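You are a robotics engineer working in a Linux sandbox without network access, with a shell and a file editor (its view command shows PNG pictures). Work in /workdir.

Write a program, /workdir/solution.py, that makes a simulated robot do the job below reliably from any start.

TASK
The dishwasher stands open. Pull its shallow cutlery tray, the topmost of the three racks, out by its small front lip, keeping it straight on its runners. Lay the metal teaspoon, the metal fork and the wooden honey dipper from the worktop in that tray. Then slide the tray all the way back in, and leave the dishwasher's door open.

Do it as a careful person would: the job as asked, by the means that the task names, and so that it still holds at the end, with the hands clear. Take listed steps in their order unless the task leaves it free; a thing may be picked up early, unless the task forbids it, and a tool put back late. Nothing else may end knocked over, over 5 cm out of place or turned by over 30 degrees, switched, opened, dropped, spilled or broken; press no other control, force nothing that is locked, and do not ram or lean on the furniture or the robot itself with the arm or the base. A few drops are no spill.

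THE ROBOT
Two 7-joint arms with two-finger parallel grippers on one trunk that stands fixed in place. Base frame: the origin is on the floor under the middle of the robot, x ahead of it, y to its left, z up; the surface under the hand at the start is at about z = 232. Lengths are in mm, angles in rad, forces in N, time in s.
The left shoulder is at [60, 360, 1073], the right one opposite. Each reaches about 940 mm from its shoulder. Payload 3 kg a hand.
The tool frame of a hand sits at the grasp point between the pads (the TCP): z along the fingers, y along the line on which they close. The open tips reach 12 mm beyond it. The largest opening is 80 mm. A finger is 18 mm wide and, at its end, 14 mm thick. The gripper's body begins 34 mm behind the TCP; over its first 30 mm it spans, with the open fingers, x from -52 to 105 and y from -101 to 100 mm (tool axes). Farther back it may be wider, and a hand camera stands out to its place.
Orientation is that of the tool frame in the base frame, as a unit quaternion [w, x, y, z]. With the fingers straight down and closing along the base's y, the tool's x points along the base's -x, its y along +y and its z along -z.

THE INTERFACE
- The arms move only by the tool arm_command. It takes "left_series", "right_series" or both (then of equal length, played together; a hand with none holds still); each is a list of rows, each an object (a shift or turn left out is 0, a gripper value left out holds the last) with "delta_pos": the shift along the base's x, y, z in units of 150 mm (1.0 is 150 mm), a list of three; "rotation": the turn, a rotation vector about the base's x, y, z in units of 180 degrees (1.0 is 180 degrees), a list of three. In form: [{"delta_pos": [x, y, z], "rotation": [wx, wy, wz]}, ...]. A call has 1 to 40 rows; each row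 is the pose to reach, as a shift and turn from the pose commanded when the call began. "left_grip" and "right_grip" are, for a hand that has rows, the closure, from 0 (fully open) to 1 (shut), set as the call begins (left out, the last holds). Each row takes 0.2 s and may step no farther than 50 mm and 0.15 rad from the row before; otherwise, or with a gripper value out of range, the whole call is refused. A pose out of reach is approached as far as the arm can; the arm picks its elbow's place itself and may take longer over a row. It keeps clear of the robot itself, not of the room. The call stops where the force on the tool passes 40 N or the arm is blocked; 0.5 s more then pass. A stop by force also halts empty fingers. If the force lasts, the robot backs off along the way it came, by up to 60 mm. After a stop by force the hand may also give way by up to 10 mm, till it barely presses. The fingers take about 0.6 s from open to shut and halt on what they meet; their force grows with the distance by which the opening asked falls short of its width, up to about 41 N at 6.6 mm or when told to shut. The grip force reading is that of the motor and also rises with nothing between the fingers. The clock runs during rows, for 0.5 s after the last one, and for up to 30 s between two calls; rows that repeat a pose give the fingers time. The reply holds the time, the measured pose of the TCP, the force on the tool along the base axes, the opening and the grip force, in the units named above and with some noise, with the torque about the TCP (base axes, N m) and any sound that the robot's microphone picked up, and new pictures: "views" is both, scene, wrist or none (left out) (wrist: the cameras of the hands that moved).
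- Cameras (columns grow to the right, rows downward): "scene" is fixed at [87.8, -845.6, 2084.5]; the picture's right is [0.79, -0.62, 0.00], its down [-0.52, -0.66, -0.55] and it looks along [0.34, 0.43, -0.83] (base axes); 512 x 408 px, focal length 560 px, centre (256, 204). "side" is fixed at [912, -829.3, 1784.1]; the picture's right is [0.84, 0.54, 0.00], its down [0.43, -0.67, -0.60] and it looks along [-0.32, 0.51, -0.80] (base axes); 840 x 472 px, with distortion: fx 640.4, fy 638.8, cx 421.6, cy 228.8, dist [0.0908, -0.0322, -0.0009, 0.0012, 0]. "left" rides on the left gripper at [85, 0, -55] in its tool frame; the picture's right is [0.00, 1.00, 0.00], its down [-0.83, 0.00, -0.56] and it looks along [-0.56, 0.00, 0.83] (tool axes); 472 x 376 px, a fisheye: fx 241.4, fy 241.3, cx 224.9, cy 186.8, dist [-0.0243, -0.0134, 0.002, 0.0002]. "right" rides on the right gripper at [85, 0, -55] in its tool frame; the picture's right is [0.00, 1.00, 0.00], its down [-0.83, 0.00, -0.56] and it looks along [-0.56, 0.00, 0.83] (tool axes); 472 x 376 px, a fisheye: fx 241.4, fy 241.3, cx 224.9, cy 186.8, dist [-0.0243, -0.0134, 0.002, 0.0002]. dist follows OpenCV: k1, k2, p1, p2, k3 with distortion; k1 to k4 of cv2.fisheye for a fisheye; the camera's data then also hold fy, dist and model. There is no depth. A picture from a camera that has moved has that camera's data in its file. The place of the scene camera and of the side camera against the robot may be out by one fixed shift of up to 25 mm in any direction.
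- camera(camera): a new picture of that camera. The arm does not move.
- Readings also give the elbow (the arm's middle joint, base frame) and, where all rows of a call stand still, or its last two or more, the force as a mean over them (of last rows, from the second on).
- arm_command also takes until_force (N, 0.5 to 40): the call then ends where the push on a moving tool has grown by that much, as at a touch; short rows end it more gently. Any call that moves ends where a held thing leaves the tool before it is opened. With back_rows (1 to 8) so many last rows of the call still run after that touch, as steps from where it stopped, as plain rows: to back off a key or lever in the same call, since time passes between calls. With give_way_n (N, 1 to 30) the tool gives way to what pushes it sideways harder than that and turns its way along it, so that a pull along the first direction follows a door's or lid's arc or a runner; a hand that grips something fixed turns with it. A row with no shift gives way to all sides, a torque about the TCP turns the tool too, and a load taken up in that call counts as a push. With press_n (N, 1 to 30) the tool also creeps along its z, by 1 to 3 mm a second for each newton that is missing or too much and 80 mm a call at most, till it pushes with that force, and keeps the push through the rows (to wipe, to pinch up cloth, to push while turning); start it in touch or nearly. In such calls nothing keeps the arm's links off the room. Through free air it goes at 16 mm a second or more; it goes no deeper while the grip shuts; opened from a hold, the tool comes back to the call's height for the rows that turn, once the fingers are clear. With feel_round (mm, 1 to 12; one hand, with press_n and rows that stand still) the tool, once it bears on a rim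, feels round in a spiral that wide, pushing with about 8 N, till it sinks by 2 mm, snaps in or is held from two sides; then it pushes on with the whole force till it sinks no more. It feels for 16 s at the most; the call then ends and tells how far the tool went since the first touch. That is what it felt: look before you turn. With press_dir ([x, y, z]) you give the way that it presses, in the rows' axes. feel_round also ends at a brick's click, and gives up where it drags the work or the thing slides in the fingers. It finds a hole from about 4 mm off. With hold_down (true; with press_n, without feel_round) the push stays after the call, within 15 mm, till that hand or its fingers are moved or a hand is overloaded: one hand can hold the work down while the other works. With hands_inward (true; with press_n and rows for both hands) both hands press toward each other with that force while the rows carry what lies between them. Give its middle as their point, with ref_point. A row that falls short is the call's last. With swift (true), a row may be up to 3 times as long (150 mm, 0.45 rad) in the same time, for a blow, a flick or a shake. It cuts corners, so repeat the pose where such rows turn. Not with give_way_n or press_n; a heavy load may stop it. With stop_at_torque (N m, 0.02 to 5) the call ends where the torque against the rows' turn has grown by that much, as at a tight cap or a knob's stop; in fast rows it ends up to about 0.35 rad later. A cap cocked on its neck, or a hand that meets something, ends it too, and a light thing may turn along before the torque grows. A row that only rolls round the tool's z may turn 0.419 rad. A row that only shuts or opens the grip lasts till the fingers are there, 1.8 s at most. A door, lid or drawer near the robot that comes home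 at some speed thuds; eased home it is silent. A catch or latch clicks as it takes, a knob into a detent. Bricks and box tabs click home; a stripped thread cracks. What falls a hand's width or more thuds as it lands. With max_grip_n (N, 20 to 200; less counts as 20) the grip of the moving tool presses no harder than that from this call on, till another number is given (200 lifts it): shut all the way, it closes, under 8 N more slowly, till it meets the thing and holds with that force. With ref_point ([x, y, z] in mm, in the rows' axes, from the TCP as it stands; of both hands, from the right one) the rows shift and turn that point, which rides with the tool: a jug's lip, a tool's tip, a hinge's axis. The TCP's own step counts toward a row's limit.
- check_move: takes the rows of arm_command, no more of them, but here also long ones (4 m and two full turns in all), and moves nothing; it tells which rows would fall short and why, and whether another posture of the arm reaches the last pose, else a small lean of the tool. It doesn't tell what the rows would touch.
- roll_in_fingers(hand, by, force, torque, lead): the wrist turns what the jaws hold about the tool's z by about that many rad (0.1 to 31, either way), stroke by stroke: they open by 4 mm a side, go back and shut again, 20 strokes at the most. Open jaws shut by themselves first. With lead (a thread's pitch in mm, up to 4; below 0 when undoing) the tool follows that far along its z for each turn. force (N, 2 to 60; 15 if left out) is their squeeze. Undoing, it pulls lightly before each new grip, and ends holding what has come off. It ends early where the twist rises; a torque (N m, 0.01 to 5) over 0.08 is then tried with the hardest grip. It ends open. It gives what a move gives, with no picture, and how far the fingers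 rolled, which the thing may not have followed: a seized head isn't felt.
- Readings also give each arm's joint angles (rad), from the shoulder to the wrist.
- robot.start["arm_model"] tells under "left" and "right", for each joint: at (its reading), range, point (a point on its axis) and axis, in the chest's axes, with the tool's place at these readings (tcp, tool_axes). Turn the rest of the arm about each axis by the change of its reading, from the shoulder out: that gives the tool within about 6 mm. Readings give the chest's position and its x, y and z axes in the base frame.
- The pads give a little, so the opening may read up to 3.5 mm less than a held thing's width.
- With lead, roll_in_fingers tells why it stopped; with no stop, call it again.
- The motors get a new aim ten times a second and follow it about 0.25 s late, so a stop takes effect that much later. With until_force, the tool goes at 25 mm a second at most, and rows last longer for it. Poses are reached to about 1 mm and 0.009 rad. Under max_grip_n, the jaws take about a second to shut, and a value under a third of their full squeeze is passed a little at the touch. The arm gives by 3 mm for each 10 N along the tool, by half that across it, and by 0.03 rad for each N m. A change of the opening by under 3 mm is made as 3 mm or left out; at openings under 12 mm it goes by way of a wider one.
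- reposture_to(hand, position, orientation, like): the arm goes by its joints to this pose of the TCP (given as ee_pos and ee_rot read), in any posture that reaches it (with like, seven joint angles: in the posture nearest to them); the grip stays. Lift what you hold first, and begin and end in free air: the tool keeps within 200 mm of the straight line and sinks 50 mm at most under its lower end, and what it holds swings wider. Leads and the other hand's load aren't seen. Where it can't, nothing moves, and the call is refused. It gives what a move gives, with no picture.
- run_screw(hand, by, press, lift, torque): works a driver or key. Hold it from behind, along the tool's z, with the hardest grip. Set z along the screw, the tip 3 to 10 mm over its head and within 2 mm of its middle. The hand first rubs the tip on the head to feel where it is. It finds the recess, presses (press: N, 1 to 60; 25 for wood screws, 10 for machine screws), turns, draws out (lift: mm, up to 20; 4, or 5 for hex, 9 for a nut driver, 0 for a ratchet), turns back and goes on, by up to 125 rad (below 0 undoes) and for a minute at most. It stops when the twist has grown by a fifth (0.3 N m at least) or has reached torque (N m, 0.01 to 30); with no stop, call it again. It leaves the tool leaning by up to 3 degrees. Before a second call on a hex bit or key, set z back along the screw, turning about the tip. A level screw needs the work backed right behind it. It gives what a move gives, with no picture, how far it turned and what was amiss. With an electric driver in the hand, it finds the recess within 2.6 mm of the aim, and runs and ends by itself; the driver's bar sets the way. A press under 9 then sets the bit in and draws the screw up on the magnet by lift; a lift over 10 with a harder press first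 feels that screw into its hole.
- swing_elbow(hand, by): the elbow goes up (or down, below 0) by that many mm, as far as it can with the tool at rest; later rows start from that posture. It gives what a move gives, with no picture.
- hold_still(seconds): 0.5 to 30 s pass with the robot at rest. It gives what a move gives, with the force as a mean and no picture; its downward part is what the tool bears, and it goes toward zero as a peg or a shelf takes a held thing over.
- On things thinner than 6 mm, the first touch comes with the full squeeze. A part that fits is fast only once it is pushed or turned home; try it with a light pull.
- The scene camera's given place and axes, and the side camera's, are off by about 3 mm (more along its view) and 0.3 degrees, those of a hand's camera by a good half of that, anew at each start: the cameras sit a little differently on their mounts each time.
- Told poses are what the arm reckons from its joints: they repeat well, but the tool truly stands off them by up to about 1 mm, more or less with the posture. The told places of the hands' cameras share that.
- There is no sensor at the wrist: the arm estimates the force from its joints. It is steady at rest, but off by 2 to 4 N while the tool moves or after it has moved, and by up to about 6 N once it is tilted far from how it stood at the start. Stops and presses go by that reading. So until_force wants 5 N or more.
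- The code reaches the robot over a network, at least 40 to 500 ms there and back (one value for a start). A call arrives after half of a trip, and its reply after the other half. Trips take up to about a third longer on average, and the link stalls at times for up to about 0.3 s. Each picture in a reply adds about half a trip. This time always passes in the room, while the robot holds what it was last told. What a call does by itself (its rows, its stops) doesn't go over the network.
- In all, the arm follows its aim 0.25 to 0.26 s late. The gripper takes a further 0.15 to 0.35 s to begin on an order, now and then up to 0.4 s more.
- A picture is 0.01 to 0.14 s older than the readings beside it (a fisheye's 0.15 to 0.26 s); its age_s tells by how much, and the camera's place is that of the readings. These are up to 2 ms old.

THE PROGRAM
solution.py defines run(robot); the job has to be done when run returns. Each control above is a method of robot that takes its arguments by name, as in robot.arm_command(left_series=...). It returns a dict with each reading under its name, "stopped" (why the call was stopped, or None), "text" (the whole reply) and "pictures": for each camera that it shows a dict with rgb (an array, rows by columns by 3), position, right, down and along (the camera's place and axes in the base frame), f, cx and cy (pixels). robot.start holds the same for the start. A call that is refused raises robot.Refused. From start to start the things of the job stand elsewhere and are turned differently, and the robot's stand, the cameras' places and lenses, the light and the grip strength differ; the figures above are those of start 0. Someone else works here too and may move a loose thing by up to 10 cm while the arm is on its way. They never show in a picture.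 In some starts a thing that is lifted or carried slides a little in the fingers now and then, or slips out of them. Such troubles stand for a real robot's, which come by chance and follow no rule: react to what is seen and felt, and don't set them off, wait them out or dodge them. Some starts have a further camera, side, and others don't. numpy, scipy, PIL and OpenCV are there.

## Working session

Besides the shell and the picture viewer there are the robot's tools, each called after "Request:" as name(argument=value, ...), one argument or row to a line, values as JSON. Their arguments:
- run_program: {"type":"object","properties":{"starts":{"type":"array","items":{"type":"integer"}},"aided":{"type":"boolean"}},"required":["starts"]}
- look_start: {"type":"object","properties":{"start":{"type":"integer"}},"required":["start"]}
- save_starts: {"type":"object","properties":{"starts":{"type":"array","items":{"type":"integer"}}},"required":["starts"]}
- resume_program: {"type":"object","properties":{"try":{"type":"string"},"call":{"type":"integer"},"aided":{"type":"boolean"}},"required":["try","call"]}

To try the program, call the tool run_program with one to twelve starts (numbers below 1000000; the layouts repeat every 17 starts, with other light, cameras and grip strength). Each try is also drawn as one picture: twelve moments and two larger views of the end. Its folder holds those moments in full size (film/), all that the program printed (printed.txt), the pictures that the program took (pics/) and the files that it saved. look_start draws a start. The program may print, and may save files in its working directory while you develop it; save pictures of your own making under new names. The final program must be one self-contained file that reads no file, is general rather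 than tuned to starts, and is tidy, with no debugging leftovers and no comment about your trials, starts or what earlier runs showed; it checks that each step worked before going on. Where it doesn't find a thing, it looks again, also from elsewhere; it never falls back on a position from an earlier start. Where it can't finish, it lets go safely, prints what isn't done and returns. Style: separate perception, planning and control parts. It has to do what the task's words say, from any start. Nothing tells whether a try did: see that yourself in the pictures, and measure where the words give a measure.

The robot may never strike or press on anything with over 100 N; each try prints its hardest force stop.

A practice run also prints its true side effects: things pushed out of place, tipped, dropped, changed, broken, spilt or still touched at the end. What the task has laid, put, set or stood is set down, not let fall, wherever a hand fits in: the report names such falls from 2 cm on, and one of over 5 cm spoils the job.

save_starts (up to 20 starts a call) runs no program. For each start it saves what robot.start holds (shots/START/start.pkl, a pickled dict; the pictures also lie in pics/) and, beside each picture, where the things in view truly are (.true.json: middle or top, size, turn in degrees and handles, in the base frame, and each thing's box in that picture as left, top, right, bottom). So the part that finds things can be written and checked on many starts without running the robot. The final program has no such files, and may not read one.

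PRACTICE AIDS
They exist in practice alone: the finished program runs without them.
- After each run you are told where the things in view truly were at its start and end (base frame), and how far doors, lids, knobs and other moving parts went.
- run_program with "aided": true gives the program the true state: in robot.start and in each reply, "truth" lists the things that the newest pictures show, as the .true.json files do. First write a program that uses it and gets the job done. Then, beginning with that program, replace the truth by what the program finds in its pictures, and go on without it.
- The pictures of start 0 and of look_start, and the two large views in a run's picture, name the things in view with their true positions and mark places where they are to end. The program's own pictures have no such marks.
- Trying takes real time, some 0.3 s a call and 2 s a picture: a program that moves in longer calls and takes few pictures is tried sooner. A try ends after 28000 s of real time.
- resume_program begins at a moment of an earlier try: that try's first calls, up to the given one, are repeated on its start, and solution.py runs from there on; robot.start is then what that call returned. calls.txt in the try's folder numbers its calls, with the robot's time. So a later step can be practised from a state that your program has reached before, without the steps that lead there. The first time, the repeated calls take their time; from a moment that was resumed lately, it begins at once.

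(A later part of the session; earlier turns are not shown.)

View /workdir/view/a.jpg

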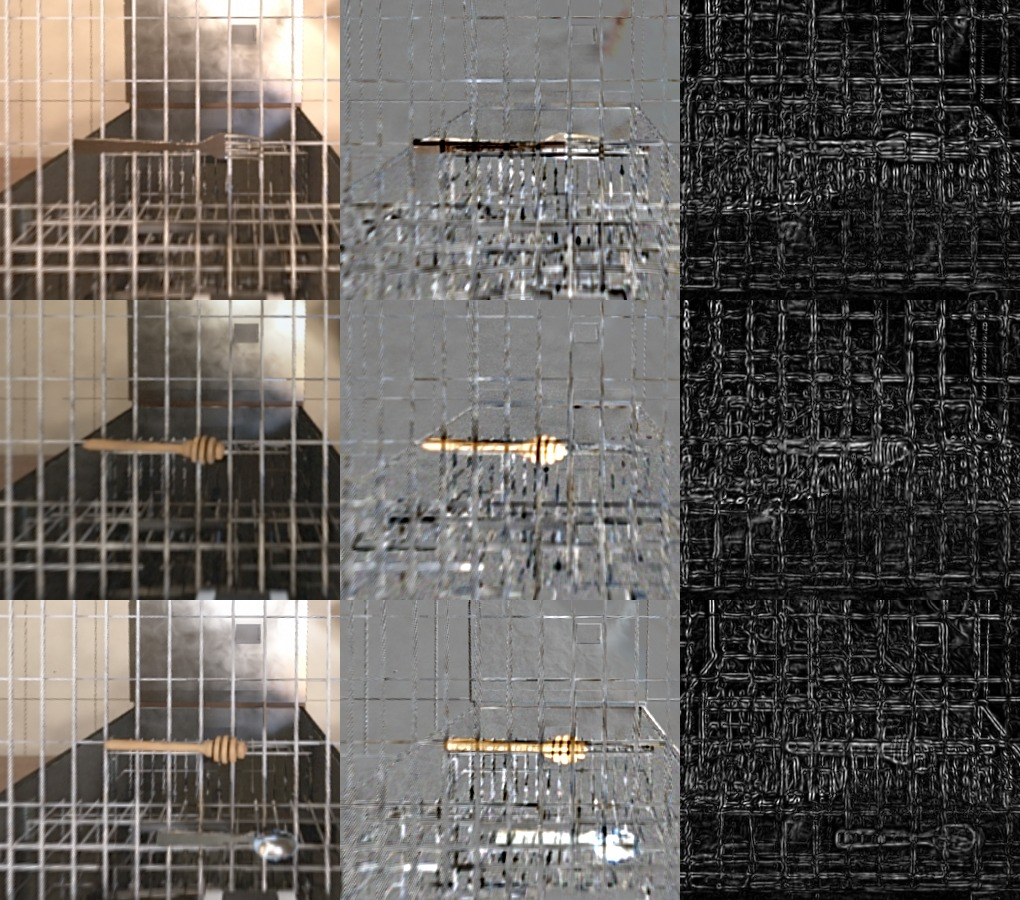

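```bash
cd /workdir && wc -l src/*.py solution.py && cat src/a_head.py src/b_see.py
```

```text
   206 src/a_head.py
   339 src/b_see.py
   271 src/c_plan.py
   120 src/d_control.py
   432 src/e_job.py
  1378 solution.py
  2746 total
"""Load a teaspoon, a fork and a honey dipper into the cutlery tray of an open dishwasher.

The right hand draws the tray out by its lip, lays the things in it and slides it home. The left
hand surveys the worktop and passes on whatever lies beyond the right hand's reach.
Lengths are in mm, angles in rad, forces in N.
"""
from dataclasses import dataclass, replace
from functools import cache
from itertools import combinations, product, zip_longest

import cv2
import numpy as np
from scipy import fft, ndimage, optimize
from scipy.spatial.transform import Rotation

# ================================================================================== geometry

UP = np.array([0.0, 0.0, 1.0])
HAND_DOWN = np.diag([-1.0, 1.0, -1.0])
FINGER_REACH = 12.0         # of the tips beyond the TCP
FINGER_HALF_WIDTH = 9.0
FULL_OPENING = 80.0


def turn(axis, angle):
    return Rotation.from_rotvec(np.asarray(axis, float) * angle).as_matrix()


def heading(yaw):
    return np.array([np.cos(yaw), np.sin(yaw), 0.0])


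def wrap(angle):
    return (angle + np.pi) % (2 * np.pi) - np.pi


def unit(vector):
    return vector / np.linalg.norm(vector)


@dataclass(frozen=True)
class Pose:
    """Of a hand: its TCP and its tool axes as columns."""
    position: np.ndarray
    axes: np.ndarray

    @property
    def yaw(self):
        return np.arctan2(-self.axes[0, 1], self.axes[1, 1])

    def to_base(self, points):
        return np.asarray(points, float) @ self.axes.T + self.position

    def to_local(self, points):
        return (np.asarray(points, float) - self.position) @ self.axes

    def shifted(self, vector):
        return Pose(self.position + vector, self.axes)

    def advanced(self, distance):
        return self.shifted(self.axes[:, 2] * distance)

    def at_height(self, height):
        return self.shifted(UP * (height - self.position[2]))

    def turn_to(self, other):
        return Rotation.from_matrix(other.axes @ self.axes.T).as_rotvec()


def hand_down(position, yaw, lean=0.0):
    """Fingers down, leaning about the line on which they close; above 0 lifts the camera."""
    return Pose(position, turn(UP, yaw) @ HAND_DOWN @ turn([0, 1, 0], lean))


@dataclass(frozen=True)
class Frame:
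    """An upright frame: an origin and a turn about the vertical."""
    origin: np.ndarray
    yaw: float

    @property
    def axes(self):
        return turn(UP, self.yaw)

    def to_base(self, points):
        return np.asarray(points, float) @ self.axes.T + self.origin

    def to_local(self, points):
        return (np.asarray(points, float) - self.origin) @ self.axes

    def at(self, x, y, z=0.0):
        return self.to_base([x, y, z])

    def moved(self, x=0.0, y=0.0, z=0.0, yaw=0.0):
        return Frame(self.at(x, y, z), self.yaw + yaw)

    def at_height(self, height):
        return self.moved(z=height - self.origin[2])


@dataclass(frozen=True)
class Grid:
    """Square cells in the level plane of a frame; rows run along its x, columns along its y."""
    frame: Frame
    xs: tuple
    ys: tuple
    cell: float

    @property
    def shape(self):
        return int((self.xs[1] - self.xs[0]) / self.cell), int((self.ys[1] - self.ys[0]) / self.cell)

    def point(self, row, column):
        x, y = self.xs[0] + row * self.cell, self.ys[0] + column * self.cell
        return self.frame.to_base(np.stack([x, y, np.zeros_like(x, float)], -1))

    def points(self):
        return self.point(*np.indices(self.shape))

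    def index(self, points):
        return (self.frame.to_local(points)[..., :2] - [self.xs[0], self.ys[0]]) / self.cell

    def contains(self, point):
        x, y, z = self.frame.to_local(point)
        return self.xs[0] < x < self.xs[1] and self.ys[0] < y < self.ys[1] and abs(z) < 25

    def widened(self, margin):
        return replace(self, xs=(self.xs[0] - margin, self.xs[1] + margin),
                       ys=(self.ys[0] - margin, self.ys[1] + margin))

    def around(self, point, radius):
        """The part of the grid within a square round this point."""
        x, y, _ = self.frame.to_local(point)
        return replace(self, xs=tuple(np.clip([x - radius, x + radius], *self.xs)),
                       ys=tuple(np.clip([y - radius, y + radius], *self.ys)))

    def read(self, values, points, order=1):
        """The values at these points, 0 off the grid."""
        return ndimage.map_coordinates(values, np.moveaxis(self.index(points), -1, 0), order=order)


# ==================================================================================== models

def outline(*strokes, spacing=3.0):
    """Points along polylines of (x, y, z), and the direction of the normal left of each."""
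    points, normals = [], []
    for stroke in strokes:
        for start, end in zip(np.array(stroke[:-1], float), np.array(stroke[1:], float)):
            count = max(1, round(np.linalg.norm(end - start) / spacing))
            points += [start + (end - start) * (k + 0.5) / count for k in range(count)]
            normals += [np.arctan2(end[1] - start[1], end[0] - start[0]) + np.pi / 2] * count
    return np.array(points), np.array(normals)


def both_sides(*strokes):
    return [*strokes, *([(x, -y, z) for x, y, z in stroke] for stroke in strokes)]


class Kind:
    """A piece of cutlery lying flat: x from its middle to its head, z over what it lies on."""
    NECK = 26.0

    def __init__(self, name, length, height, strokes, grips, wooden=False):
        self.name, self.length, self.height, self.wooden = name, length, height, wooden
        self.grips = grips      # (x, width) where it can be pinched, best first
        self.outline = outline(*both_sides(*strokes))
        x, y, _ = self.outline[0].T
        self.quarters = 2 * (x > self.NECK) + (y > 0)
        end = length / 2 + 12
        halo = [(-end, 0), (-end, 16), (self.NECK - 8, 16), (self.NECK + 8, 23), (end, 23), (end, 0)]
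        self.halo = outline(*both_sides([(x, y, height) for x, y in halo]))[0]
        self.spine = outline([(-length / 2, 0, height), (length / 2, 0, height)], spacing=5.0)[0]


_BOWL = [(49 - 21 * np.cos(t), 14 * np.sin(t), 7) for t in np.linspace(0.35, np.pi, 12)]
_GROOVES = [[(x, 0, 18), (x, 5, 18)] for x in range(37, 65, 4)]
KINDS = (
    Kind("teaspoon", 140, 3, [[(-70, 0, 2), (-70, 7.3, 2), (17, 3.3, 2), (28, 5, 2)], _BOWL],
         grips=((5, 13), (-10, 13), (-25, 13), (-40, 13), (-55, 14))),
    Kind("fork", 190, 3,
         [[(-95, 0, 2), (-95, 7.5, 2), (27, 3, 2), (36, 5.5, 2), (48, 12.3, 2), (72, 12, 3),
           (95, 11.5, 7)], [(58, 3.5, 2), (72, 3.5, 3), (95, 3.5, 7)]],
         grips=((0, 13), (15, 13), (-20, 13), (-40, 13), (-60, 13), (-80, 14), (65, 25), (84, 25))),
    Kind("honey dipper", 140, 12,
         [[(-70, 0, 12), (-70, 3, 12), (-62, 4, 12), (25, 3.4, 12), (36, 8, 12), (42, 10.5, 12),
           (50, 12, 12), (60, 10.5, 12), (69, 6, 12), (71, 0, 12)], *_GROOVES],
         grips=((10, 7), (-5, 7), (-20, 7), (-35, 7), (-52, 7)), wooden=True),
)

# The dishwasher's frame: its origin is the middle of the upper edge of its opening, x points
# into the machine and y to the left. Its top has a light metal rim round a dark lid.
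OPENING_HEIGHT = 790.0      # of a standard machine; the search for the edge begins there
WORKTOP_HEIGHT = 900.0      # likewise
RAIL = 276.0                # from the middle to the rim at either side
LID = outline([(32, -265, 15), (32, 265, 15)], [(0, 265, 0), (0, -265, 0)],
              [(235, -RAIL, 12), (45, -RAIL, 12)], [(45, RAIL, 12), (235, RAIL, 12)],
              [(260, 265, 10), (260, -265, 10)], spacing=8.0)    # light on the side of the normals
RIM_TOP, LID_TOP, CEILING = 19.0, 3.5, -10.0
MACHINE_HALF_WIDTH = 298.0
LIP = np.array([39.3, 0.0, -35.0])      # middle of the bar, with the tray shut
LIP_THICKNESS = 12.0
TRAY_HALF_WIDTH = 248.0
TRAY_FLOOR, TRAY_RIM = -54.5, -33.0
TRAY_TRAVEL = 420.0


# ================================================================================ perception

class View:
    """A picture with its camera. A hand's own body and fingers are masked out of it."""

    def __init__(self, picture, tool=None, opening=FULL_OPENING):
        self.position = np.array(picture["position"], float)
        self.axes = np.column_stack([picture["right"], picture["down"], picture["along"]])
        self.focal = np.array([picture["f"], picture.get("fy", picture["f"])], np.float32)
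        self.centre = np.array([picture["cx"], picture["cy"]], np.float32)
        self.dist = [float(k) for k in picture.get("dist", np.zeros(5))]
        self.fisheye = picture.get("model") == "fisheye"
        self.colour = np.log(picture["rgb"].astype(np.float32) + 16)
        self.grey = self.colour.mean(-1)
        self.usable = self._usable(tool, opening)

    def _usable(self, tool, opening):
        height, width = self.colour.shape[:2]
        mask = np.zeros((height, width), np.uint8)
        mask[2:-2, 2:-2] = 1
        if self.fisheye:
            rows, columns = np.indices(mask.shape)
            mask[np.hypot(columns - width / 2, rows - height / 2) > 0.51 * width] = 0
        if tool is not None:
            def pixels(points):
                return self.project(tool.to_base(points)).astype(np.int32)
            for side in (-1, 1):
                finger = [(x, side * (opening / 2 + y), z) for x in (-12, 12) for y, z in
                          ((-2, 14), (16, 14), (29, -18), (29, -34), (-2, -34))]
                cv2.fillConvexPoly(mask, cv2.convexHull(pixels(finger)), 0)
            body = pixels([(22, y, -33) for y in np.linspace(-110, 110, 23)])
            body = body[np.argsort(body[:, 0])]
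            cv2.fillPoly(mask, [np.vstack([body, [[width, 2 * height], [0, 2 * height]]])], 0)
        return mask

    def project(self, points):
        local = ((points - self.position) @ self.axes).astype(np.float32)
        flat, depth = local[..., :2], local[..., 2]
        radius = np.hypot(flat[..., 0], flat[..., 1]) + 1e-6
        if self.fisheye:
            angle = np.minimum(np.arctan2(radius, depth), 1.5)
            k1, k2, k3, k4 = self.dist
            t = angle ** 2
            scale = angle * (1 + t * (k1 + t * (k2 + t * (k3 + t * k4)))) / radius
        else:
            depth = np.maximum(depth, 1.0)
            t = np.minimum((radius / depth) ** 2, 1.0)
            scale = (1 + t * (self.dist[0] + t * self.dist[1])) / depth
        return self.centre + self.focal * flat * scale[..., None]

    def sample(self, points, image=None):
        """The picture's log colours at a 2-D array of points, and where they are to be had."""
        pixels = self.project(points)
        values = cv2.remap(self.colour if image is None else image, pixels, None, cv2.INTER_LINEAR,
                           borderMode=cv2.BORDER_REPLICATE)
        return values, cv2.remap(self.usable, pixels, None, cv2.INTER_NEAREST) > 0

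    def cast(self, points, level):
        """Where the lines of sight through these points meet a level plane."""
        rays = points - self.position
        return self.position + rays * ((level - self.position[2]) / rays[..., 2:])


def gradient(image, sigma):
    """The image's slope per cell as complex numbers: rows real, columns imaginary."""
    smooth = cv2.GaussianBlur(image, (0, 0), sigma)
    return (cv2.Sobel(smooth, cv2.CV_32F, 0, 1) + 1j * cv2.Sobel(smooth, cv2.CV_32F, 1, 0)) / 8


def ridges(field, floor, span):
    """Scales an edge field so that the crest of any clear edge is near 1, whatever its contrast."""
    strongest = cv2.GaussianBlur(cv2.dilate(np.abs(field), np.ones((span, span))), (0, 0), 1)
    return field / (strongest + floor)


def best_placements(field, grid, model, yaws, harmonic, count):
    """The best (score, Frame) for an outline on an edge field, found by correlation.

    The field's phase is the edge's direction times the harmonic: 1 tells light from dark, 2 not.
    """
    points, normals = model
    shape = [fft.next_fast_len(n) for n in field.shape]
    spectrum = fft.fft2(field.astype(np.complex64), shape)
    best, best_yaw = np.full(shape, -np.inf, np.float32), np.zeros(shape, np.float32)
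    for yaw in yaws:
        cells = np.rint(points @ turn(UP, yaw).T / grid.cell).astype(int)
        stencil = np.zeros(shape, np.complex64)
        np.add.at(stencil, (cells[:, 0] % shape[0], cells[:, 1] % shape[1]),
                  np.exp(1j * harmonic * (normals + yaw)) / len(points))
        score = fft.ifft2(spectrum * np.conj(fft.fft2(stencil))).real
        best_yaw[score > best] = yaw
        best = np.maximum(best, score)
    peaks = np.argwhere(best == ndimage.maximum_filter(best, 11))
    peaks = peaks[np.argsort(-best[tuple(peaks.T)])[:count]]
    return [(best[r, c], Frame(grid.point(r, c), grid.frame.yaw + best_yaw[r, c])) for r, c in peaks]


def climb(score, steps):
    """Maximises score(x) from x = 0; the steps give the scale of each parameter."""
    steps = np.array(steps)
    simplex = np.vstack([np.zeros(len(steps)), np.eye(len(steps))])
    result = optimize.minimize(lambda x: -score(x * steps), simplex[0], method="Nelder-Mead",
                               options=dict(initial_simplex=simplex, xatol=0.05, fatol=1e-3))
    return result.x * steps


# ---- the dishwasher

def spot_dishwasher(views):
    """Rough Frames for the dishwasher from views of its top, the best borne out first."""
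    grid = Grid(Frame(UP * (OPENING_HEIGHT + 10), 0.0), (0, 1500), (-1300, 700), 5.0)
    found = []
    for view in views:
        colour, seen = view.sample(grid.points())
        field = ridges(gradient(colour.mean(-1), 1.2), 0.03, 7) * seen
        found.append(best_placements(field, grid, LID, np.radians(np.arange(-90, 135, 1.5)), 1, 4))

    def votes(frame):
        return sum(max((score for score, other in placements if abs(other.yaw - frame.yaw) < 0.1
                        and np.linalg.norm(other.origin - frame.origin) < 60), default=0)
                   for placements in found)
    frames = [frame for placements in found for score, frame in placements if score > 0.25]
    return [frame.moved(z=-10) for frame in sorted(frames, key=votes, reverse=True)]


def cross_section(view, start, end, across, span):
    """Offsets across a line, and how the brightness rises there, averaged along the line."""
    offsets = np.arange(-span, span + 0.1, 0.25)
    points = np.linspace(start, end, 120)[:, None] + offsets[:, None] * across
    values, seen = view.sample(points, view.grey)
    values = values[seen.all(1)]
    if len(values) < 20:
        return offsets, np.zeros(len(offsets))
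    return offsets, ndimage.gaussian_filter1d(values.mean(0), 4, order=1) * 4


def align_dishwasher(view, machine):
    """Refines the Frame's turn and its place on the floor on a view from above the front."""
    def front(frame, x, span):
        return cross_section(view, frame.at(x, -250), frame.at(x, 250), frame.axes[:, 0], span)

    turned = [machine.moved(yaw=yaw) for yaw in np.radians(np.arange(-3, 3, 0.1))]
    machine = max(turned, key=lambda frame: np.sum(front(frame, 20, 35)[1] ** 2))
    offsets, rise = front(machine, 0, 15)
    machine = machine.moved(x=offsets[np.argmax(rise)])
    (offsets, left), (_, right) = (
        cross_section(view, machine.at(45, y, 12), machine.at(235, y, 12), machine.axes[:, 1], 25)
        for y in (RAIL, -RAIL))
    return machine.moved(y=offsets[np.argmax(ndimage.gaussian_filter1d(left - right, 8))])


def sight_opening(view, machine, way):
    """Shifts the Frame one way, onto the edge of the light rim over the dark seal, or None."""
    offsets, rise = cross_section(view, machine.at(0, -100), machine.at(0, 140), way, 25)
    if rise.max() < 0.08:
        return None
    return Frame(machine.origin + way * offsets[np.argmax(rise)], machine.yaw)


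# ---- the worktop

def texture(view, points):
    """Fine detail of equal strength everywhere, and where the view has it."""
    grey, seen = view.sample(points, view.grey)
    detail = grey - cv2.GaussianBlur(grey, (0, 0), 3)
    return detail / np.sqrt(cv2.GaussianBlur(detail ** 2, (0, 0), 3) + 0.015 ** 2), seen


def stereo_points(view, others, grid, heights):
    """Points in the base frame on which the view and all the others agree, by a plane sweep."""
    points = grid.points()
    pattern, seen = texture(view, points)
    scores = []
    for height in heights:
        lifted = view.cast(points, height)
        matches = [cv2.GaussianBlur(pattern * detail * shown, (0, 0), 3)
                   for detail, shown in (texture(other, lifted) for other in others)]
        scores.append(np.min(matches, 0))
    scores = np.array(scores)
    best = scores.argmax(0)
    rival = np.where(np.abs(heights[:, None, None] - heights[best]) > 12, scores, 0).max(0)
    sure = seen & (scores.max(0) > np.maximum(0.4, rival + 0.2))
    steady = ndimage.maximum_filter(best, 5) - ndimage.minimum_filter(best, 5) <= 2
    patches, _ = ndimage.label(sure & steady)
    sure = (patches > 0) & (np.bincount(patches.ravel())[patches] >= 25)
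    return view.cast(points[sure], heights[best[sure], None])


def worktop_clouds(views, machine):
    """Stereo points from each three views in a row."""
    clouds = []
    for before, view, after in zip(views, views[1:], views[2:]):
        x, y, _ = machine.to_local(view.position)
        grid = Grid(machine.at_height(WORKTOP_HEIGHT), (x - 40, x + 600), (y - 400, y + 400), 2.0)
        heights = WORKTOP_HEIGHT + np.arange(-36, 150, 3.0)
        clouds.append(stereo_points(view, (before, after), grid, heights))
    return clouds


def worktop_level(clouds):
    """The height of the worktop, where most points lie, or None."""
    heights = np.concatenate([np.zeros((0, 3)), *clouds])[:, 2]
    if len(heights) < 1000:
        return None
    values, counts = np.unique(np.round(heights), return_counts=True)
    return heights[np.abs(heights - values[counts.argmax()]) < 4].mean() - 1


def worktop_edge(views, top):
    """How far behind the dishwasher's front the worktop begins; top is its Frame at that level."""
    grid = Grid(top, (180, 320), (0, 800), 1.0)
    edges, _ = Chart(views, grid).read("edges", grid.points())
    return grid.xs[0] + grid.cell * np.argmax(edges.real.mean(1))


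# ---- cutlery

LIKELY, SURE = 0.18, 0.30   # scores from which a thing may be, and is, taken for its kind
PRESENT = 0.16              # the presence from which a known thing counts as lying in its place


@dataclass(frozen=True, eq=False)
class Sighting:
    kind: Kind
    frame: Frame
    score: float        # how like its kind it is as a whole
    presence: float     # how well both flanks are borne out, as far as they are in view
    chart: "Chart"

    def gap_to(self, points):
        """The distance of each point from the thing's axis, as seen from above."""
        spine = self.frame.to_base(self.kind.spine)
        return np.linalg.norm(points[:, None, :2] - spine[:, :2], axis=-1).min(1)

    def overlaps(self, other):
        return np.mean(self.gap_to(other.frame.to_base(other.kind.spine)) < 8) > 0.3


class Overhead:
    """A view redrawn as if from straight above an area of a level surface, with a margin.

    Given an earlier view from the same place, it holds only what has changed since.
    """
    MARGIN = 100

    def __init__(self, view, area, earlier=None):
        self.view, self.grid = view, area.widened(self.MARGIN)
        points = self.grid.points()
        colour, seen = view.sample(points)
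        if earlier:
            colour = colour - earlier.sample(points)[0]
        seen = cv2.erode(seen.astype(np.float32), np.ones((5, 5)))
        rays = view.position - points
        self.weight = seen * rays[..., 2] ** 2 / (rays ** 2).sum(-1) ** 2 * 300 ** 2
        tensor = (gradient(colour, 1.0) ** 2).mean(-1)
        inner = (slice(self.MARGIN, -self.MARGIN),) * 2
        grain = np.median(np.append(np.abs(tensor[inner])[seen[inner] > 0], 0))
        self.edges = ridges(tensor, 0.02 ** 2, 7)
        self.clutter = np.tanh(np.abs(tensor) / max(0.04 ** 2, 10 * grain))
        self.warmth = cv2.GaussianBlur(colour[..., 0] - colour[..., 2], (0, 0), 1.5)


class Chart:
    """What several views show of one level surface, the nearer and steeper counting for more."""

    def __init__(self, views, grid, earlier=()):
        self.grid, self.level = grid, grid.frame.origin[2]
        self.overheads = [Overhead(view, grid, before) for view, before in zip_longest(views, earlier)]

    def read(self, layer, points):
        """A layer's values at these points, and whether any view shows them."""
        total = weights = 0
        for overhead in self.overheads:
            cast = overhead.view.cast(points, self.level)
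            weight = overhead.grid.read(overhead.weight, cast)
            total = total + weight * overhead.grid.read(getattr(overhead, layer), cast)
            weights = weights + weight
        return total / (weights + 1e-6), weights > 0.02

    def support(self, kind, frame):
        """How well edges bear out each quarter of the outline, and what share of it is in view."""
        points, normals = kind.outline
        edges, seen = self.read("edges", frame.to_base(points))
        along = (edges * np.exp(-2j * (normals + frame.yaw - self.grid.frame.yaw))).real * seen
        shown = np.bincount(kind.quarters, seen)
        return (np.bincount(kind.quarters, along) / np.maximum(shown, 1),
                shown / np.bincount(kind.quarters))

    def woodiness(self, kind, frame):
        """From 0 to 1: whether the thing is more orange than what lies to both sides of it."""
        lines = frame.to_base([kind.spine + [0, y, 0] for y in (0, -22, 22)])
        warmth, seen = self.read("warmth", lines)
        excess = (warmth[0] - warmth[1:].max(0))[seen.all(0)]
        return np.clip((np.median(excess) - 0.12) / 0.12, 0, 1) if len(excess) else 0.5

    def agreement(self, kind, frame):
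        support, shown = self.support(kind, frame)
        return support @ shown / max(shown.sum(), 2)

    def fit(self, kind, frame):
        """The Sighting of a kind that lies within a few mm of a guess."""
        def merit(x):
            return self.agreement(kind, frame.moved(*x)) - (x[0] / 50) ** 2 - (x[2] / 40) ** 2

        frame = frame.moved(*climb(merit, (4.0, 1.0, 2.0, 0.015)))
        support, shown = self.support(kind, frame)
        shape = np.prod(np.maximum(support * np.minimum(1, 2 * shown), 0.02)) ** 0.25
        clutter, seen = self.read("clutter", frame.to_base(kind.halo))
        apart = 1 - (clutter * seen).sum() / max(seen.sum(), 1)
        wood = self.woodiness(kind, frame)
        material = 0.3 + (1.1 * wood if kind.wooden else 0.7 * (1 - wood))
        weights = shown.reshape(2, 2) * [[0.7], [0.3]]
        flanks = (support.reshape(2, 2) * weights).sum(0) / np.maximum(weights.sum(0), 0.3)
        return Sighting(kind, frame.at_height(self.level), shape * apart * material, flanks.min(), self)

    def refit(self, kind, frame):
        """Like fit, for a guess that may be a finger's width off."""
        guesses = [frame.moved(y=y, yaw=yaw) for y in np.arange(-9, 10, 1.5)
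                   for yaw in np.arange(-0.06, 0.07, 0.02)]
        return self.fit(kind, max(guesses, key=lambda guess: self.agreement(kind, guess)))

    def candidates(self, kind, count):
        """Likely Sightings of a kind whose middle lies in the charted area."""
        grid = replace(self.grid.widened(Overhead.MARGIN), cell=2.0)
        edges, _ = self.read("edges", grid.points() + UP * kind.height)
        placements = best_placements(ndimage.gaussian_filter(edges, 0.5), grid, kind.outline,
                                     np.radians(np.arange(0, 360, 3)), 2, 4 * count)
        frames = [frame for _, frame in placements if self.grid.contains(frame.origin)]
        return [self.fit(kind, frame) for frame in frames[:count]]


def identify(charts, kinds, credit):
    """Sightings of as many of the kinds as have any credit, no two on the same thing."""
    options = [[None] + [sighting for chart in charts for sighting in chart.candidates(kind, 12)
                         if credit(sighting)] for kind in kinds]
    choices = ([sighting for sighting in choice if sighting] for choice in product(*options))
    return max((choice for choice in choices
                if not any(one.overlaps(other) for one, other in combinations(choice, 2))),
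               key=lambda choice: sum(map(credit, choice)))
```

```bash
cd /workdir && cat src/c_plan.py src/d_control.py
```

```text
# ================================================================================== planning

CRUISE = 140.0      # over the worktop, for an empty hand on its way
HOVER = 60.0        # over a thing, to look at it
STRIP = 55.0        # behind the worktop's edge, where things are carried and passed on


def in_steps(start, targets, step, turn_step):
    """Poses along straight legs through the targets, no farther apart than the steps."""
    path = []
    for begin, end in zip([start, *targets], targets):
        shift, rotation = end.position - begin.position, begin.turn_to(end)
        count = int(max(np.linalg.norm(shift) / step, np.linalg.norm(rotation) / turn_step)) + 1
        path += [Pose(begin.position + shift * share, turn(rotation, share) @ begin.axes)
                 for share in np.arange(1, count + 1) / count]
    return path


class Reach:
    """What one arm can do with its fingers pointing roughly down."""
    HAND_LENGTH = 207.0     # from the wrist's bend to the TCP
    WRIST_OFFSET = 88.0
    STRETCH = 708.0         # from the shoulder to the wrist

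    def __init__(self, start, side, pose):
        model = start["arm_model"][side]
        self.shoulder = start["chest position"] + model["point"][0] @ np.array(start["chest axes"])
        low, high = model["range"][6]
        sense = -np.sign(np.dot(model["axis"][6], model["tool_axes"][2]))
        self.twist_limit = (high - low) / 2
        self.mid_twist = pose.yaw - self.bearing(pose) - sense * (model["at"][6] - (low + high) / 2)

    def _wrist(self, pose):
        return pose.advanced(-self.HAND_LENGTH).position - self.shoulder

    def bearing(self, pose):
        wrist = self._wrist(pose)
        return np.arctan2(wrist[1], wrist[0])

    def twist(self, pose):
        """How far the last joint stands from the middle of its range."""
        return wrap(pose.yaw - self.bearing(pose) - self.mid_twist)

    def slack(self, pose):
        """How much farther the arm could stretch."""
        wrist = self._wrist(pose)
        along = wrist @ pose.axes[:, 2]
        across = np.linalg.norm(wrist - along * pose.axes[:, 2])
        return self.STRETCH - np.hypot(across - self.WRIST_OFFSET, along)

    def outward(self, pose):
        """How far the fingers point away from the shoulder; near it, that straightens the wrist."""
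        return pose.axes[:, 2] @ heading(self.bearing(pose))

    def allows(self, *poses):
        return all(self.slack(pose) > 15 and abs(self.twist(pose)) < self.twist_limit - 0.35
                   for pose in poses)

    def drawn_in(self, pose, slack):
        """The pose, brought toward the shoulder if it leaves less than this slack."""
        return pose.shifted(-heading(self.bearing(pose)) * max(0, slack - self.slack(pose)))

    def swing(self, start, goal):
        """Poses on a straight way to the goal that turn the way round which the wrist allows."""
        sweep = (self.twist(goal) - self.twist(start)
                 + wrap(self.bearing(goal) - self.bearing(start)))
        tilt = start.turn_to(Pose(goal.position, turn(UP, -sweep) @ goal.axes))
        count = int(abs(sweep)) + 1
        return [Pose(start.position + (goal.position - start.position) * share,
                     turn(UP, sweep * share) @ turn(tilt, share) @ start.axes)
                for share in np.arange(1, count + 1) / count]


def pointing_in(machine, place, pitch):
    """The hand at this place of the machine's frame, its fingers one above the other."""
    level = hand_down(machine.to_base(place), machine.yaw, -np.pi / 2 - pitch)
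    return Pose(level.position, level.axes @ turn(UP, np.pi / 2))


def block(xs, ys, z, spacing=8):
    """Points that fill a rectangle."""
    xs, ys = (np.linspace(*ends, int((ends[1] - ends[0]) / spacing) + 2) for ends in (xs, ys))
    return np.array(list(product(xs, ys, [z])))


HAND_BODY = np.vstack([block((-22, 22), (-101, 101), -34), block((22, 105), (-25, 25), -36),
                       block((-52, 35), (-101, 101), -62), block((-55, 55), (-55, 55), -130)])


class Terrain:
    """How high the worktop, what stands on it, the dishwasher and its drawn tray reach."""

    def __init__(self, machine, level, edge):
        self.machine, self.level, self.edge = machine, level, edge
        self.grid = Grid(machine, (-600, 1100), (-600, 1100), 4.0)
        x, y, _ = np.moveaxis(machine.to_local(self.grid.points()), -1, 0)
        self.on_worktop = x > edge - 10
        self.heights = np.select([self.on_worktop | (np.abs(y) > MACHINE_HALF_WIDTH + 80), x > -10],
                                 [level, machine.origin[2] + RIM_TOP], machine.origin[2] + TRAY_RIM)

    def add(self, clouds):
        """Takes in what at least two clouds of stereo points show standing on the worktop."""
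        maps = np.zeros((len(clouds) + 2, *self.grid.shape))
        for heights, cloud in zip(maps, clouds):
            cells = np.clip(np.rint(self.grid.index(cloud)).astype(int), 0, len(heights) - 1)
            np.maximum.at(heights, tuple(cells.T), cloud[:, 2])
        confirmed = np.sort(ndimage.maximum_filter(maps, (1, 5, 5)), 0)[-2]
        self.heights = np.maximum(self.heights, confirmed * self.on_worktop)

    @property
    def surfaces(self):
        """Grids over what a thing may lie on: the worktop, the dishwasher's lid, the tray's floor."""
        machine, tray = self.machine, TRAY_HALF_WIDTH
        return (Grid(machine.at_height(self.level), (self.edge + 10, 750), (-200, 800), 1.0),
                Grid(machine.moved(z=LID_TOP), (5, self.edge + 20), (-RAIL, RAIL), 1.0),
                Grid(machine.moved(z=TRAY_FLOOR), (LIP[0] - TRAY_TRAVEL, 10), (-tray, tray), 1.0))

    def bears(self, point):
        return any(surface.contains(point) for surface in self.surfaces)

    def headroom(self, points):
        """By how much the lowest of the points clears what lies under it."""
        return np.min(points[:, 2] - self.grid.read(self.heights, points, order=0))

    def hug(self, path, load, clearance):
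        """The path at such heights that the hand and its load (tool frame) keep this clearance."""
        points = np.vstack([HAND_BODY, load])
        heights = [pose.position[2] + clearance - self.headroom(pose.to_base(points))
                   for pose in path]
        heights = np.minimum(ndimage.maximum_filter1d(heights, 3), self.level + CRUISE)
        return [pose.at_height(height) for pose, height in zip(path, heights)]


def survey_lookouts(reach, machine, shift):
    """Poses on a zigzag over the worktop left of the dishwasher, looking toward the wall."""
    over = machine.at_height(WORKTOP_HEIGHT + 220)
    poses = [hand_down(over.at(330 + 80 * (k % 2) - shift, y - shift), machine.yaw)
             for k, y in enumerate(range(620, 150, -50))]
    return [pose for pose in poses if reach.allows(pose)]


def close_lookouts(reach, terrain, place):
    """Poses on a short zigzag, looking at a place from the shoulder's side."""
    bearing = np.arctan2(*(place - reach.shoulder)[1::-1])
    over = Frame(place, bearing).at_height(terrain.level + CRUISE)
    middle = reach.drawn_in(hand_down(over.at(-40, 0), bearing), 30)
    return [middle.shifted(over.axes @ shift)
            for shift in ((-50, 66, 0), (0, 22, 0), (-50, -22, 0), (-5, -66, 0))]


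def machine_lookouts(machine):
    """Poses looking down on the drawn tray and on the dishwasher's lid."""
    places = ((-230, -50, 110), (-160, 90, 110), (60, 190, 150), (90, 60, 150), (60, -100, 150))
    return [hand_down(machine.to_base(place), machine.yaw) for place in places]


@dataclass(frozen=True)
class Grasp:
    """A way of pinching a thing across its axis. Jaws set askew turn it into line as they shut."""
    x: float
    width: float
    flip: float
    lean: float
    skew: float = 0.0

    @property
    def opening(self):
        span = self.width + 2 * FINGER_HALF_WIDTH * abs(np.sin(self.skew))
        return span / np.cos(self.skew) + 20

    def pose(self, frame):
        """The hand on a thing at this Frame, the fingertips touching the surface."""
        pose = hand_down(frame.at(self.x, 0), frame.yaw + self.flip + self.skew, self.lean)
        return pose.advanced(-FINGER_REACH).shifted(UP * FINGER_HALF_WIDTH * abs(np.sin(self.lean)))

    def footprint(self, frame):
        """Where the open fingers come down."""
        pad = block((-12, 12), (self.opening / 2, self.opening / 2 + 17), 2, spacing=3)
        return frame.moved(self.x, yaw=self.skew).to_base(np.vstack([pad, pad * [1, -1, 1]]))

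    def load(self, kind):
        """The thing's underside in the tool frame."""
        frame = Frame(np.zeros(3), 0.0)
        return self.pose(frame).to_local(block((-kind.length / 2, kind.length / 2), (-20, 20), 0))


def best_grasp(reach, terrain, sighting, others, failures):
    """The (cost, Grasp) that suits this arm best; the cost is infinite if it cannot reach."""
    best, frame = (np.inf, None), sighting.frame
    leans, skews = np.radians([0, 8, -8, 15, -15, 22, 30, 38]), np.radians([0, 25, -25, 50, -50])
    for skew, lean, (rank, grip), flip in product(skews, leans, enumerate(sighting.kind.grips),
                                                  (0, np.pi)):
        grasp = Grasp(*grip, flip, lean, skew)
        cost = (rank + 7 * abs(lean) + 14 * abs(skew)
                + sum(1.5 * (failure.x == grasp.x) + 1.5 * (failure == grasp) for failure in failures))
        pose = grasp.pose(frame)
        if cost > best[0] or not reach.allows(pose, pose.shifted(UP * HOVER)):
            continue
        footprint = grasp.footprint(frame)
        headroom = terrain.headroom(pose.to_base(HAND_BODY))
        gap = min((other.gap_to(footprint).min() for other in others), default=np.inf)
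        cost += (0.2 * abs(reach.twist(pose)) + np.clip(0.6 * (15 - headroom), 0, 30)
                 + np.clip(16 - gap, 0, 20) + 20 * (not terrain.bears(frame.at(grasp.x, 0)))
                 + 15 * sighting.chart.read("clutter", footprint)[0].mean())
        best = min(best, (cost, grasp), key=lambda option: option[0])
    return best


def best_turn(reach, grasp, start, frame):
    """The Frame or its reverse, whichever the arm reaches more easily; None if neither."""
    def effort(frame):
        pose = grasp.pose(frame)
        return abs(reach.twist(pose) - reach.twist(start)) + 30 * max(0, reach.outward(pose) - 0.15)

    frames = [frame.moved(yaw=yaw) for yaw in (0, np.pi)]
    return min((frame for frame in frames if reach.allows(grasp.pose(frame))), default=None, key=effort)


def passing_places(reach, terrain, chart, sighting):
    """Frames on bare worktop, along its edge, where this arm can take the thing; best first."""
    half = sighting.kind.length / 2 + 15
    area, grasp = block((-half, half), (-38, 38), 2, spacing=3), Grasp(0, 0, 0, 0)
    places = []
    for y in range(100, 800, 15):
        frame = terrain.machine.at_height(terrain.level).moved(terrain.edge + STRIP, y, 0, np.pi / 2)
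        points = frame.to_base(area)
        clutter, seen = chart.read("clutter", points)
        clutter = (clutter * (sighting.gap_to(points) > 20)).mean()
        if seen.all() and reach.slack(grasp.pose(frame).shifted(UP * HOVER)) > 22:
            places.append((clutter + y * 2e-5, frame))
    return [frame for cost, frame in sorted(places, key=lambda place: place[0]) if cost < 0.05]


def tray_place(machine, laid):
    """A Frame across the drawn tray, as far as may be from what lies in it."""
    frames = [machine.moved(x, 20, TRAY_FLOOR, np.pi / 2) for x in (-135, -210, -285)]
    return max(frames, key=lambda frame: min(
        [60] + [other.gap_to(frame.to_base(other.kind.spine)).min() for other in laid]))


def carry_path(reach, terrain, start, goal, load):
    """A low way for a held thing that stays over the worktop, the dishwasher and its tray.

    Bound for the tray, it does its turning over the lid and crosses the rim side on.
    """
    machine, strip = terrain.machine, terrain.edge + STRIP
    x, y, z = machine.to_local(start.position)
    to_tray = machine.to_local(goal.position)[0] < 0

    def over(corner, pose):
        offset = (pose.axes @ load.mean(0)) * [1, 1, 0]
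        return reach.drawn_in(Pose(machine.at(*corner, z) - offset, pose.axes), 25)

    poses = [start]
    if x > terrain.edge:
        corners = [(strip, y), (strip, min(y, MACHINE_HALF_WIDTH)), (terrain.edge - 90, 180)]
        poses += [over(corner, start) for corner in corners[:3 if to_tray else 1]]
    if to_tray and x > 0:
        poses += reach.swing(poses[-1], over((100, 120), goal))
    poses += reach.swing(poses[-1], goal.at_height(start.position[2]))
    return terrain.hug(in_steps(start, poses, 30, 0.13), load, 30)


def travel_path(reach, start, goal, height):
    """A way for an empty hand: up to this height, across, and down."""
    up, over = (reach.drawn_in(pose.at_height(max(pose.position[2], height)), slack)
                for pose, slack in ((start, 30), (goal, 30)))
    if np.linalg.norm(start.turn_to(goal)) < 0.3:
        return [up, over, goal]
    inner_up, inner_over = reach.drawn_in(up, 110), reach.drawn_in(over, 110)
    return [up, inner_up, *reach.swing(inner_up, inner_over), over, goal]
# =================================================================================== control

class Trouble(Exception):
    """A step did not work out."""


class Arm:
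    """Moves one hand and reads its senses."""
    ROWS_PER_CALL = 20
    TURN_PER_ROW = 0.14
    TOUCH_FORCE = 6.0
    FELL_SHORT = "it fell short"

    def __init__(self, robot, side):
        self.robot, self.side, self.reply = robot, side, robot.start
        self.gripping, self.easy_joints = False, None
        self.reach = Reach(robot.start, side, self.pose)

    def _read(self, name):
        return np.array(self.reply[f"{self.side}_{name}"], float)

    @property
    def pose(self):
        return Pose(self._read("ee_pos"),
                    Rotation.from_quat(np.roll(self._read("ee_rot"), -1)).as_matrix())

    @property
    def opening(self):
        return float(self._read("width"))

    @property
    def holding(self):
        """Whether the fingers are shut on something."""
        return self.gripping and self.opening > 2.5

    def _command(self, rows, opening=None, **options):
        options[f"{self.side}_series"] = rows
        if opening is not None:
            options[f"{self.side}_grip"] = 1 - opening / FULL_OPENING
            self.gripping = opening == 0
        self.reply = self.robot.arm_command(**options)
        trace(self)  #DEV
        return self.reply["stopped"]

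    def follow(self, *targets, step=45.0, **options):
        """Goes through these poses in rows of at most step. Returns why it stopped, or None."""
        while targets:
            origin = self.pose
            path = in_steps(origin, targets, step, self.TURN_PER_ROW)
            path, targets = path[:self.ROWS_PER_CALL], path[self.ROWS_PER_CALL:]
            stopped = self._command([{"delta_pos": ((pose.position - origin.position) / 150).tolist(),
                                      "rotation": (origin.turn_to(pose) / np.pi).tolist()}
                                     for pose in path], **options)
            if stopped or (targets and self.distance_to(path[-1]) > 30):
                return stopped or self.FELL_SHORT
        return None

    def go(self, *targets, **options):
        """Like follow, for free air: it is trouble not to arrive."""
        stopped = self.follow(*targets, **options)
        if not stopped and self.distance_to(targets[-1]) > 2:
            stopped = self.follow(targets[-1])
        if stopped or self.distance_to(targets[-1]) > 5:
            raise Trouble(f"the {self.side} hand did not get where it was sent: "
                          f"{stopped or self.FELL_SHORT}")

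    def travel(self, goal, height, **options):
        self.go(*travel_path(self.reach, self.pose, goal, height), **options)

    def retire(self, rest, height):
        """Travels to its pose of rest, and there resumes the posture that it first had in it."""
        if self.distance_to(rest) > 10:
            stopped = self.follow(*travel_path(self.reach, self.pose, rest, height))
            if stopped not in (None, self.FELL_SHORT):
                raise Trouble(f"the {self.side} hand met something on its way: {stopped}")
        joints = self._read("joint angles")
        if self.easy_joints is None:
            self.easy_joints = joints
        if self.distance_to(rest) > 10 or np.abs(joints - self.easy_joints).max() > 0.5:
            log('repost', self.side, joints.round(2), self.distance_to(rest))  #DEV
            self.reply = self.robot.reposture_to(
                hand=self.side, position=rest.position.tolist(), like=self.easy_joints.tolist(),
                orientation=np.roll(Rotation.from_matrix(rest.axes).as_quat(), 1).tolist())
            log('reposted', self._read("joint angles").round(2))  #DEV

    def distance_to(self, target):
        return max(np.linalg.norm(target.position - self.pose.position),
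                   np.linalg.norm(self.pose.turn_to(target)) * 100)

    def feel(self, shift, force=TOUCH_FORCE):
        """Creeps by this shift or until it touches something. Returns whether it touched.

        The force reading wavers, so a touch counts once it is felt again at the same place.
        """
        goal, touch = self.pose.shifted(shift), None
        for _ in range(4):
            step = max(1.5, self.distance_to(goal) / (self.ROWS_PER_CALL - 1))
            if not self.follow(goal, step=step, until_force=force):
                return False
            if touch and self.distance_to(touch) < 2:
                break
            touch = self.pose
        return True

    def set_opening(self, opening):
        self._command([{}], opening)

    def let_go(self):
        """Sets down what hangs in the fingers, if anything, and draws the hand back."""
        downward = self.pose.axes[2, 2] < -0.5
        if self.holding:
            if downward:
                self.feel(UP * -200)
            self.set_opening(self.opening + (16 if downward else 7))
        self.follow(self.pose.shifted(UP * HOVER) if downward else self.pose.advanced(-HOVER), step=20)

    def look(self):
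        """A View from the hand, after a pause in which it comes to rest."""
        self._command([{}], views="wrist")
        return View(self.reply["pictures"][self.side], self.pose, self.opening)
```

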